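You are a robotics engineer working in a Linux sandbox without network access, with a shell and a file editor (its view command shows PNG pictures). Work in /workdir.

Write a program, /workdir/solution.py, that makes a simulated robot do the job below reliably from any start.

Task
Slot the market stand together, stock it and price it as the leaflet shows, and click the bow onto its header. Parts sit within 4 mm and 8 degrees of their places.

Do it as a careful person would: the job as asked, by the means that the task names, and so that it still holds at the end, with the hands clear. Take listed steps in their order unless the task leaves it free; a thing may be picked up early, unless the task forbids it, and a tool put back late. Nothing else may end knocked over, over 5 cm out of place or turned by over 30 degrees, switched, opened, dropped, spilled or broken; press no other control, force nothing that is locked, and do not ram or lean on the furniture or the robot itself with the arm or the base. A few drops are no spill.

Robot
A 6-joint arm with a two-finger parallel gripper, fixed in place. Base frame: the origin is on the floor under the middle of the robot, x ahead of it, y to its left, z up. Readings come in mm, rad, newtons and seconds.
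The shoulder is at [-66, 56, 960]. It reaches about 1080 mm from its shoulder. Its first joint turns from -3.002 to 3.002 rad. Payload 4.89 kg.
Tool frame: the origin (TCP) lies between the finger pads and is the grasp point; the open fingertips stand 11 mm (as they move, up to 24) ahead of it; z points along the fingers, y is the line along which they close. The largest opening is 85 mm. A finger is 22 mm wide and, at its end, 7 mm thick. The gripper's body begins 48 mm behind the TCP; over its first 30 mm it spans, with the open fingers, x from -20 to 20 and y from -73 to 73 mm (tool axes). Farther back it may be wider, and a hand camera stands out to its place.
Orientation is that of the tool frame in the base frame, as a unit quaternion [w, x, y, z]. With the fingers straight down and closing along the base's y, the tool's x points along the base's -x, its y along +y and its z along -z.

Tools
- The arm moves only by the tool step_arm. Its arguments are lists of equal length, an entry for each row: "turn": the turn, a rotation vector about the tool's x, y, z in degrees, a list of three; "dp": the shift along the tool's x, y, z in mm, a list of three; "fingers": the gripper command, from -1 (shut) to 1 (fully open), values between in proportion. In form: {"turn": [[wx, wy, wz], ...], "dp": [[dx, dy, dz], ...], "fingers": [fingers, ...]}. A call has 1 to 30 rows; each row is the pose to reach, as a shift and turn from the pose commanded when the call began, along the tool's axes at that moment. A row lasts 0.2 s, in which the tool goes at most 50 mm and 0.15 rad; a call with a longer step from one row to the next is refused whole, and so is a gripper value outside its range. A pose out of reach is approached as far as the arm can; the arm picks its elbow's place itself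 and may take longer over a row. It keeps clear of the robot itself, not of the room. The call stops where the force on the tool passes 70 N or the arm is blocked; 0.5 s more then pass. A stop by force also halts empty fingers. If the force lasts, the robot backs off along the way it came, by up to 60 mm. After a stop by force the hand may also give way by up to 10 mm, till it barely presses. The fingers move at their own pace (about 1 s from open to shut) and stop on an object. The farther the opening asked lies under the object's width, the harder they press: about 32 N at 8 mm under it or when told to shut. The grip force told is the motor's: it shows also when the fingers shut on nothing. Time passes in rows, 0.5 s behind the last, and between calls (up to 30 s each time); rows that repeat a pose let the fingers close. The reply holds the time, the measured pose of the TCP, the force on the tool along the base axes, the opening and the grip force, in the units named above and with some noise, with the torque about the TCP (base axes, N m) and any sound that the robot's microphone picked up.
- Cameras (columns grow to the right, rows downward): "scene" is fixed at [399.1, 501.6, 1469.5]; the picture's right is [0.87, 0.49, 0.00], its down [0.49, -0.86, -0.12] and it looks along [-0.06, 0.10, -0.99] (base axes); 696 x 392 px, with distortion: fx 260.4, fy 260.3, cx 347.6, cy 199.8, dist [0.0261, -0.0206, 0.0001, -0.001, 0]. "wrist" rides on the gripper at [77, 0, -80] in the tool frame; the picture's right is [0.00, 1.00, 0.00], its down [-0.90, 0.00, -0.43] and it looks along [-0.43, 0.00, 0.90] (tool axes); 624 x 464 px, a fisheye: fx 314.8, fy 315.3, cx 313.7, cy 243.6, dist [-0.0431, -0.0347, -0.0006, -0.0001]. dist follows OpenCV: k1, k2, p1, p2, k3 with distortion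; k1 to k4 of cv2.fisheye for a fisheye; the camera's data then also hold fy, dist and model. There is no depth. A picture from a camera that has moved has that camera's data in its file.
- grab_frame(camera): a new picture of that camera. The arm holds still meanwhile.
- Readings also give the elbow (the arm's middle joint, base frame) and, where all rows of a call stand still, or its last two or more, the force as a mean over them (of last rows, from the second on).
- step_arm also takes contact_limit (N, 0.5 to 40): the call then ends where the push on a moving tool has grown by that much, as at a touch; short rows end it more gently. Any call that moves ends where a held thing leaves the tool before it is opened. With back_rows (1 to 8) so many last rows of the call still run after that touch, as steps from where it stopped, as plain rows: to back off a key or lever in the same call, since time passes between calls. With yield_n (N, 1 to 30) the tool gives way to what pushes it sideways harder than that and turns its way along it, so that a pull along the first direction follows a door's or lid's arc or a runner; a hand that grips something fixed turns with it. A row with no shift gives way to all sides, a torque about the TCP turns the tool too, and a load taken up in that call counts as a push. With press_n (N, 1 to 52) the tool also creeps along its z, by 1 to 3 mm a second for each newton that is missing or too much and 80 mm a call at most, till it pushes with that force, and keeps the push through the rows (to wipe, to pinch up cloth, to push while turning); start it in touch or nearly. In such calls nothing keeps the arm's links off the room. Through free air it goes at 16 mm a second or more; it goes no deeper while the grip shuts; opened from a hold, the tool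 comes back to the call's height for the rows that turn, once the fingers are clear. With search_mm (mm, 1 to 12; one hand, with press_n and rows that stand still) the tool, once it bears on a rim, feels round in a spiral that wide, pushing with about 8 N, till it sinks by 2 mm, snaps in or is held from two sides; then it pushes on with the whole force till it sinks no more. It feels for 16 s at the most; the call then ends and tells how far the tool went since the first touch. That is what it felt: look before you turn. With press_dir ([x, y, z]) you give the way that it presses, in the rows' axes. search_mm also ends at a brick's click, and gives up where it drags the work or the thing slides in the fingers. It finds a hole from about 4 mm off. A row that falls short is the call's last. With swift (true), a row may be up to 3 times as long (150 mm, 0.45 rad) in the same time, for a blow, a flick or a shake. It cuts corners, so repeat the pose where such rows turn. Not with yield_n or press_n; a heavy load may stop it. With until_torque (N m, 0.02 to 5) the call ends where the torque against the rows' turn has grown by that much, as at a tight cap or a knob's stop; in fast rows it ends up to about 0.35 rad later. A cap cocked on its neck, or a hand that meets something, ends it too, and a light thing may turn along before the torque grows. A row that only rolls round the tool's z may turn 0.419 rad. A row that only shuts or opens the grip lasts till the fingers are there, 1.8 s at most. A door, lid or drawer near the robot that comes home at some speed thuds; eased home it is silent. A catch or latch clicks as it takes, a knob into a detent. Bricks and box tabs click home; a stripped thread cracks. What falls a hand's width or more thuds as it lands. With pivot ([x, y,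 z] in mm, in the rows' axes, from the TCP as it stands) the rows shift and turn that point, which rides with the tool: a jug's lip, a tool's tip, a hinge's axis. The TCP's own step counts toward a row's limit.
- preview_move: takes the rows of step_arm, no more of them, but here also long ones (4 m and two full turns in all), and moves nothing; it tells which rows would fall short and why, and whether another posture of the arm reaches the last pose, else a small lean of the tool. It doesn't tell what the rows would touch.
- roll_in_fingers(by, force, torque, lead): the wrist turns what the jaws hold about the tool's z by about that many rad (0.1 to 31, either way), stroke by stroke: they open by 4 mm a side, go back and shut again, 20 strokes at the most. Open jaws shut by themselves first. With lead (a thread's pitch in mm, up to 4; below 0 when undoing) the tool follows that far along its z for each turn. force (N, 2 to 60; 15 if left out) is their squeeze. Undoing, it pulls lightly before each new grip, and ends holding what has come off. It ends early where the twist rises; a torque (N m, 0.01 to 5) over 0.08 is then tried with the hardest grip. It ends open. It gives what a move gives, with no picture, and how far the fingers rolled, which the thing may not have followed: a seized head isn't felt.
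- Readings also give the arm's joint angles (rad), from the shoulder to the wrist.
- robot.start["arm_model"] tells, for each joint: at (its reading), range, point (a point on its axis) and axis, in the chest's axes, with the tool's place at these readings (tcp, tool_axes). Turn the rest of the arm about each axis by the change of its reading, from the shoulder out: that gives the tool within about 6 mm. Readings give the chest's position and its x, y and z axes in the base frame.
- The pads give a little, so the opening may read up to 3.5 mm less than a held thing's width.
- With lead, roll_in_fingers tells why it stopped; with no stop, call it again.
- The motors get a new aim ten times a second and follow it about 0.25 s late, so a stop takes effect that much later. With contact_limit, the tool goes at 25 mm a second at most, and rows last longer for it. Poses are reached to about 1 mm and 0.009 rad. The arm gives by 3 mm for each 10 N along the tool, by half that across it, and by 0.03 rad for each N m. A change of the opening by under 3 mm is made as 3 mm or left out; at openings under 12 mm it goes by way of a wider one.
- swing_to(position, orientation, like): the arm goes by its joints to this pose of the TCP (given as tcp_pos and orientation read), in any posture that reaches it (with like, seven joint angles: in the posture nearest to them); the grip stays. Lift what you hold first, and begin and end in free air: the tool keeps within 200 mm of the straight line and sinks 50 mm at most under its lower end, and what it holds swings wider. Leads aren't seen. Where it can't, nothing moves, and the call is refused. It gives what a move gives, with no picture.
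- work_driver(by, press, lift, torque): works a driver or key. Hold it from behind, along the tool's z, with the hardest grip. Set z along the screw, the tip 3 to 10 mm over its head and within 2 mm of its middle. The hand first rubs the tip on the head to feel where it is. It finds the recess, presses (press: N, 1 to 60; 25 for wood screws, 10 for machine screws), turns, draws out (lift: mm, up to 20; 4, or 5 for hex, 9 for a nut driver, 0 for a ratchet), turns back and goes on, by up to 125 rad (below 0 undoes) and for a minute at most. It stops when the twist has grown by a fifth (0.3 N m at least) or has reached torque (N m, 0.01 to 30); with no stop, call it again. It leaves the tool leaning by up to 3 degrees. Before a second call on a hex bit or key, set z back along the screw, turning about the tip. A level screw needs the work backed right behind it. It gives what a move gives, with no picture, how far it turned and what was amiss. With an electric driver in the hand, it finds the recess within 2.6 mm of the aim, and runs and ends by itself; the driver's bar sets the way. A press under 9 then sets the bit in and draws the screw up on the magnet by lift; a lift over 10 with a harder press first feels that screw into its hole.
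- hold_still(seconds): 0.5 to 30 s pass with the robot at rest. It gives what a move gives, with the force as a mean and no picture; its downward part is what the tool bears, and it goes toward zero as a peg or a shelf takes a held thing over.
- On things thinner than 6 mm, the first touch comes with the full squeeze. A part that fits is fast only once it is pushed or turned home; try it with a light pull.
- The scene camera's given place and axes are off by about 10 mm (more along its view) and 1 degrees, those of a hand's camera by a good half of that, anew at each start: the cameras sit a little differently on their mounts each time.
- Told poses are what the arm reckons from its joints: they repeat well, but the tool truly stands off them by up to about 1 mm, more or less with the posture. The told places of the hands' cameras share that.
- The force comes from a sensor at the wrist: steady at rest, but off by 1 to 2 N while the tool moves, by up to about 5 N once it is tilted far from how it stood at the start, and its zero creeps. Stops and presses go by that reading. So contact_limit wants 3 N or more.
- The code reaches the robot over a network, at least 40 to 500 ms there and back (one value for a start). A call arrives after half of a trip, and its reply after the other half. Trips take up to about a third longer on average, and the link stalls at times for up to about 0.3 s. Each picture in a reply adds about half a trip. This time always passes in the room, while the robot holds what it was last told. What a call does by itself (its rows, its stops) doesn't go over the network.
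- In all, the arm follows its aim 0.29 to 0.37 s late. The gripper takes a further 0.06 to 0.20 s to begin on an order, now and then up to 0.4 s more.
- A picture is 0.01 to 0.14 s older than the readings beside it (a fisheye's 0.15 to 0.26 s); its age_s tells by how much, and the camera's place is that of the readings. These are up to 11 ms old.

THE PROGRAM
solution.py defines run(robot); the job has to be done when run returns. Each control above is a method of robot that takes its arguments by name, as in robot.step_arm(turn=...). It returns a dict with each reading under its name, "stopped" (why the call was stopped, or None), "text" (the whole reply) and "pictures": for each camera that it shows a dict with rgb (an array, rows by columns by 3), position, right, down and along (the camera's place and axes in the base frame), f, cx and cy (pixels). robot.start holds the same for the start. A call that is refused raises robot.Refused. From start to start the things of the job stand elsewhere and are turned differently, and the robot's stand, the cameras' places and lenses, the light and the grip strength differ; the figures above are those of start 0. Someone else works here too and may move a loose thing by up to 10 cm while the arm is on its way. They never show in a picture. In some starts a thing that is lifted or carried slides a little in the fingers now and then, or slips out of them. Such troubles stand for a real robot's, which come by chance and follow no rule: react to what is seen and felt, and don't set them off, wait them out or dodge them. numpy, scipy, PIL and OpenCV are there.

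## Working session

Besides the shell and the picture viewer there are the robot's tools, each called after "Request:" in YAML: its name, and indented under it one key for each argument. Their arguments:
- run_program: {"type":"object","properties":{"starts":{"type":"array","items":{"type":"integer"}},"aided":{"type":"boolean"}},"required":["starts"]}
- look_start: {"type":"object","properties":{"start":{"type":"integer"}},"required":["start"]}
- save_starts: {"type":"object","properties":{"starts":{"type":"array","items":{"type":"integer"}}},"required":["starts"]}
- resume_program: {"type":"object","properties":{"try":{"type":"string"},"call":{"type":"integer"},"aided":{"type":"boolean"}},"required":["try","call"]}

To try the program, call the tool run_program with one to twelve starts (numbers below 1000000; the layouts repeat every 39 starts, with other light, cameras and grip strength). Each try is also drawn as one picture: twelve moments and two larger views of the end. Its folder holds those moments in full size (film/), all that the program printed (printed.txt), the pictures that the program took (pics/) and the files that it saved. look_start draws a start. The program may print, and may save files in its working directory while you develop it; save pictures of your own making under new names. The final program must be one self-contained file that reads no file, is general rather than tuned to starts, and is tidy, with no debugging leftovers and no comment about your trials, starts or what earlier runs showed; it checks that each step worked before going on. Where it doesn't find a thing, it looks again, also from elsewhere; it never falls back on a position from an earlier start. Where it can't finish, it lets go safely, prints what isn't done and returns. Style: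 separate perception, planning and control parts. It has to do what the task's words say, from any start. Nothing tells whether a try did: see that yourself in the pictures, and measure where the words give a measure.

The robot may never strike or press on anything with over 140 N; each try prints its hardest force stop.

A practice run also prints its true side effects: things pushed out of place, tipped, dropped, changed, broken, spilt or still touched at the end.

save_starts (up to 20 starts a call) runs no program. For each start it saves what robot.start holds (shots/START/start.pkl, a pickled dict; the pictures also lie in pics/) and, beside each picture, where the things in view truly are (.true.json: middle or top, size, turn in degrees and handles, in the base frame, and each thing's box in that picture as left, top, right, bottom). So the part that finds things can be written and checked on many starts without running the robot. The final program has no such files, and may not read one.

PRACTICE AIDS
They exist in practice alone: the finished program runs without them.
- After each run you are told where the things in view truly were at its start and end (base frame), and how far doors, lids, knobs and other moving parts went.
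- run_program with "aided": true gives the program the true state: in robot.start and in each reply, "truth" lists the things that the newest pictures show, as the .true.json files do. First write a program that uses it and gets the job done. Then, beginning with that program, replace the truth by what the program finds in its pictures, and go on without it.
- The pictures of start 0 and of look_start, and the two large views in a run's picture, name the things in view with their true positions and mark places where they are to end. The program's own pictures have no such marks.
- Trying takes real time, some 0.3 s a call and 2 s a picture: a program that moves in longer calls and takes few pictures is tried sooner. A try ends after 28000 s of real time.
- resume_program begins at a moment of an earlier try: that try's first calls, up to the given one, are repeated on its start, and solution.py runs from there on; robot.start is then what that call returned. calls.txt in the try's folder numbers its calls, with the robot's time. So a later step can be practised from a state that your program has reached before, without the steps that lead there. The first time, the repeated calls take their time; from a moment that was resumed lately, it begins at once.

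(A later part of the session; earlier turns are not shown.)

View /workdir/view/m.png

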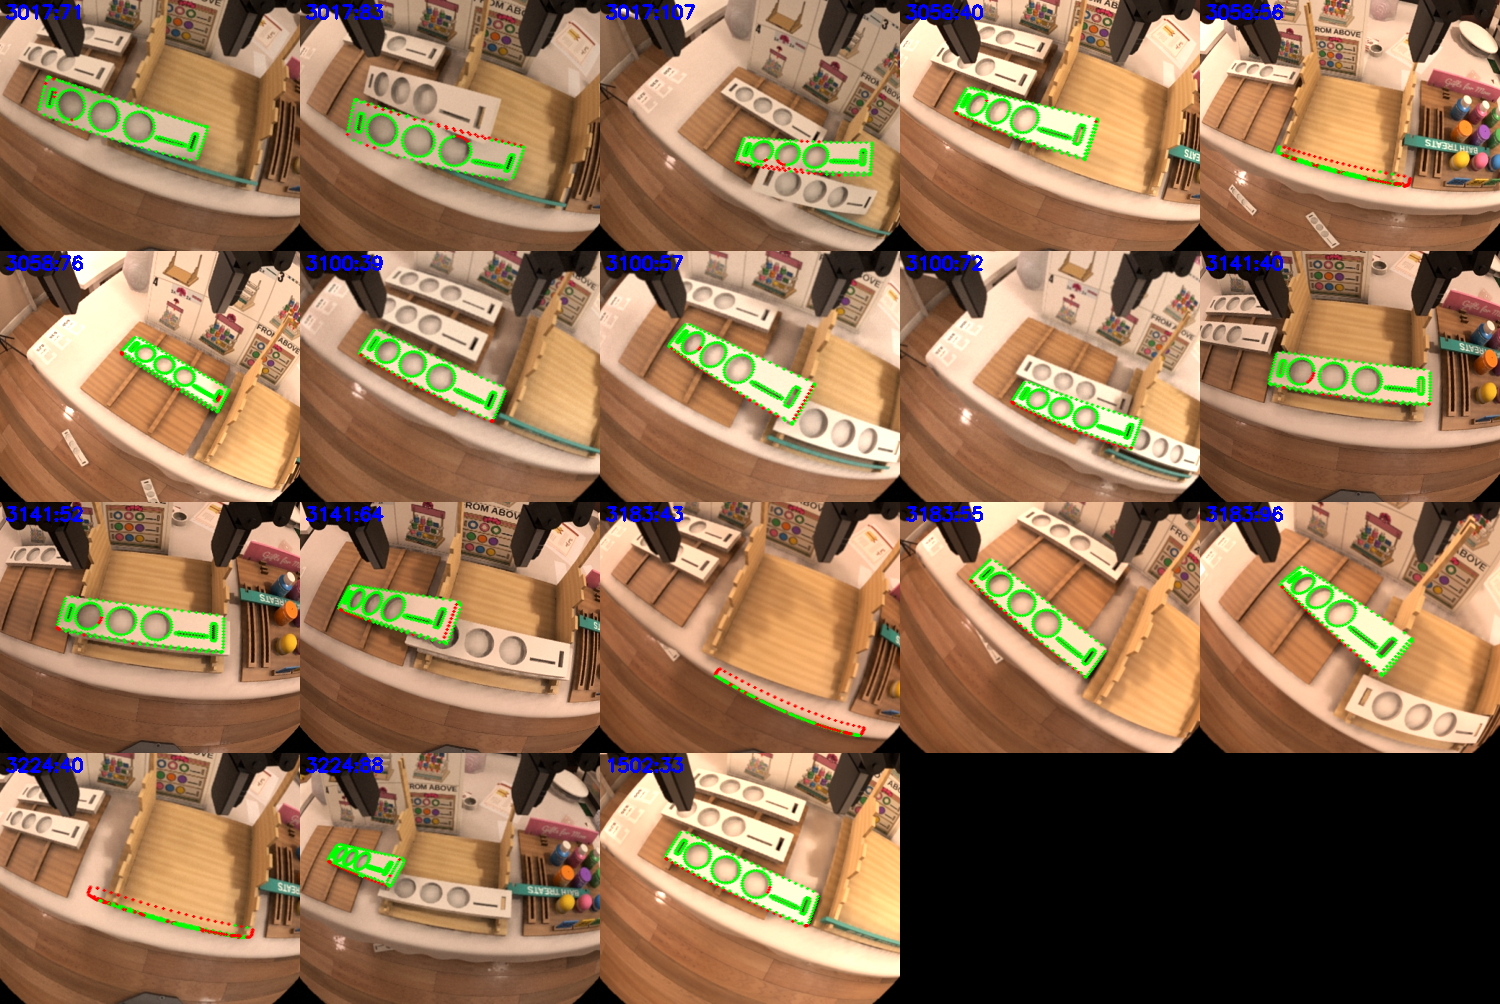

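```bash
cd /workdir; wc -l src/*.py; cat src/p1.py src/p2.py
```

```text
   87 src/p1.py
  275 src/p2.py
  552 src/p3.py
  314 src/p4.py
   64 src/p5.py
  479 src/p6.py
 1771 total
"""Builds, stocks and prices the market stand as its leaflet shows, and clicks the bow on.

Lengths are in mm and angles in degrees. A pose is a 4 x 4 matrix in the robot's base frame.
A part's own frame has its origin in the middle of its underside; once the part is in the
stand, x points to the stand's right, y to its back and z up.
"""
import collections
import contextlib
import functools
import itertools
import math

import cv2
import numpy as np
from scipy import ndimage
from scipy.spatial.transform import Rotation

# ======================================================================================
# Geometry
# ======================================================================================

X, Y, Z = np.eye(3)
inv = np.linalg.inv


def unit(v):
    v = np.asarray(v, float)
    return v / np.maximum(np.linalg.norm(v, axis=-1, keepdims=True), 1e-9)


def pose_of(axes, origin):
    pose = np.tile(np.eye(4), np.shape(axes)[:-2] + (1, 1))
    pose[..., :3, :3], pose[..., :3, 3] = axes, origin
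    return pose


def shift(*offset):
    return pose_of(np.eye(3), np.ravel(offset))


def turn(axis, degrees):
    return pose_of(Rotation.from_rotvec(np.multiply(axis, math.radians(degrees))).as_matrix(), 0)


def twist(step):
    """The small motion with this shift (mm) and rotation vector (degrees)."""
    return pose_of(Rotation.from_rotvec(np.radians(step[..., 3:])).as_matrix(), step[..., :3])


def apply(pose, points):
    return np.asarray(points, float) @ pose[:3, :3].T + pose[:3, 3]


def apply_all(poses, points):
    return points @ np.swapaxes(poses[..., :3, :3], -1, -2) + poses[..., None, :3, 3]


def rotation_between(a, b):
    """The rotation vector (degrees) that turns pose a into pose b, along a's axes."""
    return np.degrees(Rotation.from_matrix(a[:3, :3].T @ b[:3, :3]).as_rotvec())


def distance(a, b):
    return float(np.linalg.norm(a[:3, 3] - b[:3, 3]))


def angle(a, b):
    return float(np.linalg.norm(rotation_between(a, b)))


def blend(a, b, share):
    axes = (a @ turn(rotation_between(a, b), share))[:3, :3]
    return pose_of(axes, a[:3, 3] + share * (b[:3, 3] - a[:3, 3]))


def yaw_of(pose):
    return math.degrees(math.atan2(pose[1, 0], pose[0, 0]))


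def lean_of(pose):
    return math.degrees(math.acos(np.clip(pose[2, 2], -1, 1)))


def at_height(pose, z):
    return shift(Z * (z - pose[2, 3])) @ pose


# ======================================================================================
# The kit: shapes of its parts, and their places as the leaflet shows them
# ======================================================================================

TABLE = 760.0


def box(x0, x1, y0, y1, z0, z1):
    """A solid is two opposite corners and the number of axes in which it is round."""
    return [x0, y0, z0, x1, y1, z1, 0]


def drum(radius, z0, z1):
    return [-radius, -radius, z0, radius, radius, z1, 2]


def ball(x, y, z, radius):
    return [x - radius, y - radius, z - radius, x + radius, y + radius, z + radius, 3]


def loop(corners, dark=0):
    """Edge samples (point, tangent, direction to the darker side) round a polygon."""
    corners = np.asarray(corners, float)
    return np.vstack([line(a, b, dark * np.cross(Z, unit(b - a)))
                      for a, b in zip(corners, np.roll(corners, -1, 0))])


def line(a, b, dark=(0, 0, 0)):
    a, b = np.asarray(a, float), np.asarray(b, float)
    length = np.linalg.norm(b - a)
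    count = max(3, int(1.4 * math.sqrt(length)))
    points = a + np.outer(np.linspace(0, 1, count + 2)[1:-1], b - a)
    return np.hstack([points, np.tile(np.r_[unit(b - a), dark], (count, 1))])


def rectangle(x, y, z, width, depth, dark=0):
    return loop([(x + i * width / 2, y + j * depth / 2, z)
                 for i, j in ((-1, -1), (1, -1), (1, 1), (-1, 1))], dark)


def circle(x, y, z, radius, dark=0, count=32):
    around = np.arange(count) * 2 * math.pi / count
    out = np.column_stack([np.cos(around), np.sin(around), 0 * around])
    return np.hstack([out * radius + (x, y, z), np.cross(Z, out), -dark * out])


def plate(outline, thickness, normal):
    """The edges of an upright plate whose outline is given as (along, up) pairs."""
    along, half = (Y if normal[0] else X), normal * thickness / 2
    corners = np.array([a * along + z * Z for a, z in outline])
    return np.vstack([loop(corners - half), loop(corners + half)]
                     + [line(c - half, c + half) for c in corners])


def slab(width, depth, height):
    return plate([(-width / 2, 0), (width / 2, 0), (width / 2, height), (-width / 2, height)], depth, Y)


def surface_points(solid, spacing):
    low, high, round_in = np.asarray(solid[:3], float), np.asarray(solid[3:6], float), int(solid[6])
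    ticks = [np.linspace(a, b, int((b - a) / spacing) + 2) for a, b in zip(low, high)]
    grid = np.stack(np.meshgrid(*ticks), -1).reshape(-1, 3)
    points = grid[((grid == low) | (grid == high)).any(1)] - (low + high) / 2
    if round_in:
        points[:, :round_in] = unit(points[:, :round_in]) * np.abs(points[:, :round_in]).max(1, keepdims=True)
    return points + (low + high) / 2


def scattered(points, count):
    """So many of the points, each as far as can be from those before it."""
    chosen, gaps = [], np.full(len(points), np.inf)
    for _ in range(count):
        chosen.append(points[gaps.argmax()])
        gaps = np.minimum(gaps, np.linalg.norm(points - chosen[-1], axis=1))
    return np.array(chosen)


def inside(points, solids, margin=0):
    """Which points lie within the bounds of one of the solids."""
    return ((points[:, None] > solids[:, :3] - margin) & (points[:, None] < solids[:, 3:6] + margin)).all(2).any(1)


def blocked(eye, points, solids):
    """Which of the sight lines from eye to points pass through one of the solids."""
    way = (points - eye)[:, None]
    way = np.where(np.abs(way) < 1e-6, 1e-6, way)
    low, high = (solids[:, :3] + 0.3 - eye) / way, (solids[:, 3:6] - 0.3 - eye) / way
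    first, last = np.minimum(low, high).max(2), np.maximum(low, high).min(2)
    if solids[:, 6].any():
        rounded = np.arange(3) < solids[:, 6:]
        start, way = (eye - (solids[:, :3] + solids[:, 3:6]) / 2) * rounded, way * rounded
        pace = (way ** 2).sum(2) + 1e-12
        nearest = -(way * start).sum(2) / pace
        spread = nearest ** 2 - ((start ** 2).sum(1) - ((solids[:, 3] - solids[:, 0]) / 2 - 0.4) ** 2) / pace
        spread = np.sign(spread) * np.sqrt(np.abs(spread))
        first, last = np.maximum(first, nearest - spread), np.minimum(last, nearest + spread)
    return ((first < last) & (first < 1) & (last > 0)).any(1)


class Shape:
    """Solids, their sharp edges, and the round walls and balls that show as contours.

    Its spots are a sample of points just under the surface; they are coloured up to the height of a cap.
    """

    def __init__(self, solids, edges, walls=(), cap=math.inf):
        self.solids, self.edges, self.walls = np.array(solids, float), np.vstack(edges), walls
        self.low, self.high = self.solids[:, :3].min(0), self.solids[:, 3:6].max(0)
        self.middle, self.small = (self.low + self.high) / 2, (self.high - self.low).max() < 100
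        self.hulls = [surface_points(solid, 6) for solid in self.solids]
        self.skin = np.vstack(self.hulls)
        spots = scattered(self.skin, 100)
        self.spots = spots + 1.5 * np.sign(self.middle - spots) * (self.high - self.low > 8)
        self.cap, self.coloured = cap, self.spots[:, 2] < cap

    def outline(self, eye):
        """The edge samples, with the contours as they are seen from this point.

        An edge beyond a face that is seen nearly edge-on is left out, as it is easily taken for the near one.
        """
        edges, out = self.edges, math.hypot(eye[0], eye[1])
        for axis in np.flatnonzero(self.high - self.low < 8):
            grazed = 0.2 * np.linalg.norm(eye - self.middle) * np.eye(3)[axis]
            edges = edges[~blocked(eye + grazed, edges[:, :3], self.solids) & ~blocked(eye - grazed, edges[:, :3], self.solids)]
        edges = [edges]
        for (radius, z0, z1), sign in itertools.product(self.walls, (-1, 1)):
            if out > radius + 3:
                bearing = math.atan2(eye[1], eye[0]) + sign * math.acos(radius / out)
                foot = radius * np.array([math.cos(bearing), math.sin(bearing), 0])
                edges.append(line(foot + z0 * Z, foot + z1 * Z))
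        for solid in self.solids[self.solids[:, 6] == 3]:
            centre, radius = (solid[:3] + solid[3:6]) / 2, (solid[3] - solid[0]) / 2
            near, sight = radius / max(np.linalg.norm(eye - centre), radius + 1), unit(eye - centre)
            across = unit(np.cross(sight, Z) + 1e-6 * X)
            ring = circle(0, 0, radius * near, radius * math.sqrt(1 - near ** 2), count=int(radius ** 2 / 10) + 3)
            ring = (ring.reshape(-1, 3) @ np.array([across, np.cross(sight, across), sight])).reshape(-1, 9)
            ring[:, :3] += centre
            edges.append(ring[~blocked(eye, 3 * ring[:, :3] - 2 * eye, self.solids)])
        return np.vstack(edges)


SIDE_X = 112.0                      # the sides stand this far left and right of the middle
SHELF_Y = (-64.4, -2.7, 59.0)       # front, middle and back shelf
STEP_Z = (41.0, 76.0, 111.0)        # the steps that they rest on, above a side's underside
RISER_Y = (-101.4, -34.0, 28.2, 93.4)
STRIP_Y, HEADER_Y = -105.0, 103.0
SIDE_Z = 7.0                        # a side's underside above the base's
WELL_X, WELL_Z = (-78.75, -26.25, 26.25), 4.0
CARD_X, CARD_Y = 78.2, -8.0


def side_shape():
    outline = [(-80, 0), (-80, 11), (-114.3, 11), (-114.3, 33), (-108.6, 33), (-108.6, 22), (-101.4, 22)]
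    solids = [box(-3, 3, -80, 80, 0, 11), box(-3, 3, -114.3, 112.6, 11, 22), box(-3, 3, -114.3, -108.6, 22, 33),
              box(-3, 3, 93.4, 112.6, 22, 206.5), box(-3, 3, 93.4, 99.4, 206.5, 231),
              box(-3, 3, 106.6, 112.6, 206.5, 231)]
    for y, z, front, back in zip(SHELF_Y, STEP_Z, RISER_Y, RISER_Y[1:]):
        outline += [(front, z), (y - 12, z), (y - 12, z + 12), (y + 12, z + 12), (y + 12, z), (back, z)]
        solids += [box(-3, 3, front, back, 22, z), box(-3, 3, y - 12, y + 12, z, z + 12)]
    outline += [(93.4, 231), (99.4, 231), (99.4, 206.5), (106.6, 206.5), (106.6, 231), (112.6, 231),
                (112.6, 11), (80, 11), (80, 0)]
    return Shape(solids, [plate(outline, 6, X)])


def board_shape(height, notch):
    """The name strip or the header: a board with a notch underneath for each side."""
    outline = [(-128, height), (-128, 0)]
    for x in (-SIDE_X, SIDE_X):
        outline += [(x - 3.6, 0), (x - 3.6, notch), (x + 3.6, notch), (x + 3.6, 0)]
    return Shape([box(-128, 128, -3, 3, 0, height)], [plate(outline + [(128, 0), (128, height)], 6, Y)])


def clip_shape(width=17.6):
    """The bow's clip; it narrows with the bow when that is squeezed."""
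    return Shape([box(-width / 2, width / 2, -6.1, 6.1, 0, 27.5)],
                 [slab(width, 12.2, 27.5), rectangle(0, 0, 11.5, width, 12.2)])


BASE = Shape([box(-135, 135, -116, 116, 0, 18)],
             [slab(270, 232, 18)] + [rectangle(x, 0, 18, 9, 164, dark=1) for x in (-SIDE_X, SIDE_X)])
SIDE = side_shape()
STRIP = board_shape(26, 8)
HEADER = board_shape(62, 12)
SHELF = Shape([box(-128, 128, -28, 28, 0, 14)],
              [slab(256, 56, 14), rectangle(CARD_X, CARD_Y, 14, 47, 5, dark=1)]
              + [rectangle(x, 0, 14, 9, 27, dark=1) for x in (-SIDE_X, SIDE_X)]
              + [circle(x, 0, 14, 21.75, dark=1) for x in WELL_X])
CARD = Shape([box(-22, 22, -1, 1, 0, 48)], [slab(44, 2, 48)])
FIZZER = Shape([drum(20, 0, 24), ball(0, 0, 24, 20)], [circle(0, 0, 0, 20)], walls=[(20, 0, 24)])
CANDLE = Shape([drum(20, 0, 50)], [circle(0, 0, 0, 20), circle(0, 0, 49.5, 19.8)], walls=[(20, 0, 49)])
LOTION = Shape([drum(20, 0, 46), drum(15, 46, 50), drum(12, 50, 72)],
               [circle(0, 0, 0, 20), circle(0, 0, 46, 20), circle(0, 0, 71.5, 11.8), circle(0, 0, 52.5, 12.2)],
               walls=[(20, 0, 46), (12, 53, 71)], cap=52)
BOW = Shape(list(clip_shape().solids) + [ball(*lobe) for lobe in (
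    (-30, 6, 20, 6), (-29, -5, 15, 5), (-29, 3, 39, 9), (-28, -1, 29, 11), (-26, -6, 49, 9), (-23, 0, 29, 10),
    (-23, -3, 52, 11), (-18, -2, 50, 10), (-17, -11, 58, 5), (-15, 1, 32, 8), (-10, 4, 57, 9), (-1, 3, 50, 9),
    (0, 4, 60, 10), (1, 1, 43, 9), (3, -2, 31, 7), (12, 1, 48, 11), (14, 1, 55, 11), (18, 9, 55, 6), (21, 0, 33, 10),
    (25, -5, 51, 9), (26, 6, 25, 5), (26, -2, 44, 12), (29, 4, 36, 7), (31, -1, 27, 9), (32, 6, 20, 5))],
            [clip_shape().edges])

RACK_X, RACK_Y = (-127.9, -91.8), -31.6
HOLDER_X, HOLDER_Y = (-45.0, 12.0, 69.0), -134.2
STRIP_STORE, HEADER_STORE, STUB = (0, 109, 8), (0, 138, 8), (123.7, -112.0, 8)
TRAY = Shape([box(-144.7, 144.7, -149, 149, 0, 8), box(120.7, 126.7, -127, -97, 8, 26)]
             + [box(x - 9, x + 9, RACK_Y - 90, RACK_Y + 90, 8, 20) for x in RACK_X]
             + [box(x - 26.5, x + 26.5, HOLDER_Y - 6, HOLDER_Y + 6, 8, 21.5) for x in HOLDER_X]
             + [box(x - 10, x + 10, y - 8, y + 8, 8, 20) for x in (-70, 70) for y in (109, 138)],
             [slab(289.4, 298, 8), slab(6, 30, 18) + np.r_[STUB, np.zeros(6)]]
             + [rectangle(x, RACK_Y, 20, *size) for x in RACK_X for size in ((18, 180), (8.5, 164, 1))]
             + [rectangle(x, HOLDER_Y, 21.5, *size) for x in HOLDER_X for size in ((53, 12), (47, 5, 1))])


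def leaflet_shape():
    """The leaflet leans back by 14 degrees; its printed frames help to find it."""
    sheet = np.vstack([rectangle(0, 156.5, 0, 420, 297), rectangle(134.5, 67.5, 0, 119, 105, dark=1),
                       line((-200, 143, 0), (200, 143, 0)), line((-200, 274, 0), (200, 274, 0))]
                      + [line((x, 18, 0), (x, 274, 0)) for x in (-67, 67)]
                      + [circle(x, y, 0, 10, dark=1, count=8) for x in (100, 123, 146) for y in (39, 66, 93)])
    leaning = (sheet.reshape(-1, 3) @ turn(X, 76)[:3, :3].T).reshape(-1, 9)
    return Shape([box(-210, 210, z / 4 + 0.5, z / 4 + 8, z - 12, z) for z in range(12, 301, 12)], [leaning])


LEAFLET = leaflet_shape()


# How far a thing at rest strays from where it is expected: three shifts and three turns.
PLAY = {BASE: (3, 3, 0, 0, 0, 1), TRAY: (3, 3, 0, 0, 0, 1), SIDE: (2, 3, 0, 0, 1.5, 1), STRIP: (3, 2, 0, 1.5, 0, 1),
        HEADER: (3, 2, 0, 2, 0, 1), SHELF: (3, 3, 0, 0, 0, 1.5), CARD: (2, 2, 0, 3, 0, 2), BOW: (2, 1.5, 0.5, 1, 1, 1),
        FIZZER: (3, 3, 0, 0, 0, 0), CANDLE: (3, 3, 0, 0, 0, 0), LOTION: (3, 3, 0, 0, 0, 0)}
LYING_PLAY = (3, 3, 2, 4, 4, 5)

# Where the tray holds things that can't stand by themselves.
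RACKS = {SIDE: [shift(x, RACK_Y, 8) for x in RACK_X], STRIP: [shift(STRIP_STORE)], HEADER: [shift(HEADER_STORE)],
         CARD: [shift(x, HOLDER_Y, 8) for x in HOLDER_X],
         BOW: [shift(STUB) @ shift(0, 0, 8.3) @ turn(Z, yaw) for yaw in (90, -90)]}

# The leaflet's shelves from front to back: the kind of goods, their colours from left to right, the card's colour.
STOCK = (("fizzer", FIZZER, ("pink", "blue", "yellow"), "yellow"),
         ("candle", CANDLE, ("green", "orange", "purple"), "green"),
         ("lotion", LOTION, ("blue", "pink", "green"), "blue"))


class Place:
    """Where a part belongs: on one other place's part, or across two of them."""

    def __init__(self, name, shape, colour, supports, offset):
        self.name, self.shape, self.colour, self.supports, self.offset = name, shape, colour, supports, offset
        self.part = None

    @property
    def pose(self):
        poses = [(place.pose if place.part is None else place.part.pose) for place in self.supports]
        if len(poses) == 1:
            return poses[0] @ shift(self.offset)
        left, right = (apply(pose, self.offset) for pose in poses)
        return shift((left + right) / 2) @ turn(Z, math.degrees(math.atan2(*(right - left)[1::-1])))


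def leaflet_places(base):
    """All places, in the order of the leaflet's steps."""
    foot = Place("base", BASE, None, [], None)
    foot.part = base
    sides = [Place(f"{name} side", SIDE, None, [foot], (x, 0, SIDE_Z))
             for name, x in (("left", -SIDE_X), ("right", SIDE_X))]
    strip = Place("name strip", STRIP, "teal", sides, (0, STRIP_Y, 14))
    shelves = [Place(f"{name} shelf", SHELF, None, sides, (0, y, z))
               for name, y, z in zip(("front", "middle", "back"), SHELF_Y, STEP_Z)]
    goods = [Place(f"{colour} {kind}", shape, colour, [shelf], (x, 0, WELL_Z + 1.2 * (shape is FIZZER)))
             for shelf, (kind, shape, colours, _) in zip(shelves, STOCK) for colour, x in zip(colours, WELL_X)]
    cards = [Place(f"{colour} card", CARD, colour, [shelf], (CARD_X, CARD_Y, WELL_Z))
             for shelf, (*_, colour) in zip(shelves, STOCK)]
    header = Place("header", HEADER, "pink", sides, (0, HEADER_Y, 194.5))
    return [*sides, strip, *shelves, *goods, *cards, header, Place("bow", BOW, "pink", [header], (0, 0, 51))]
```

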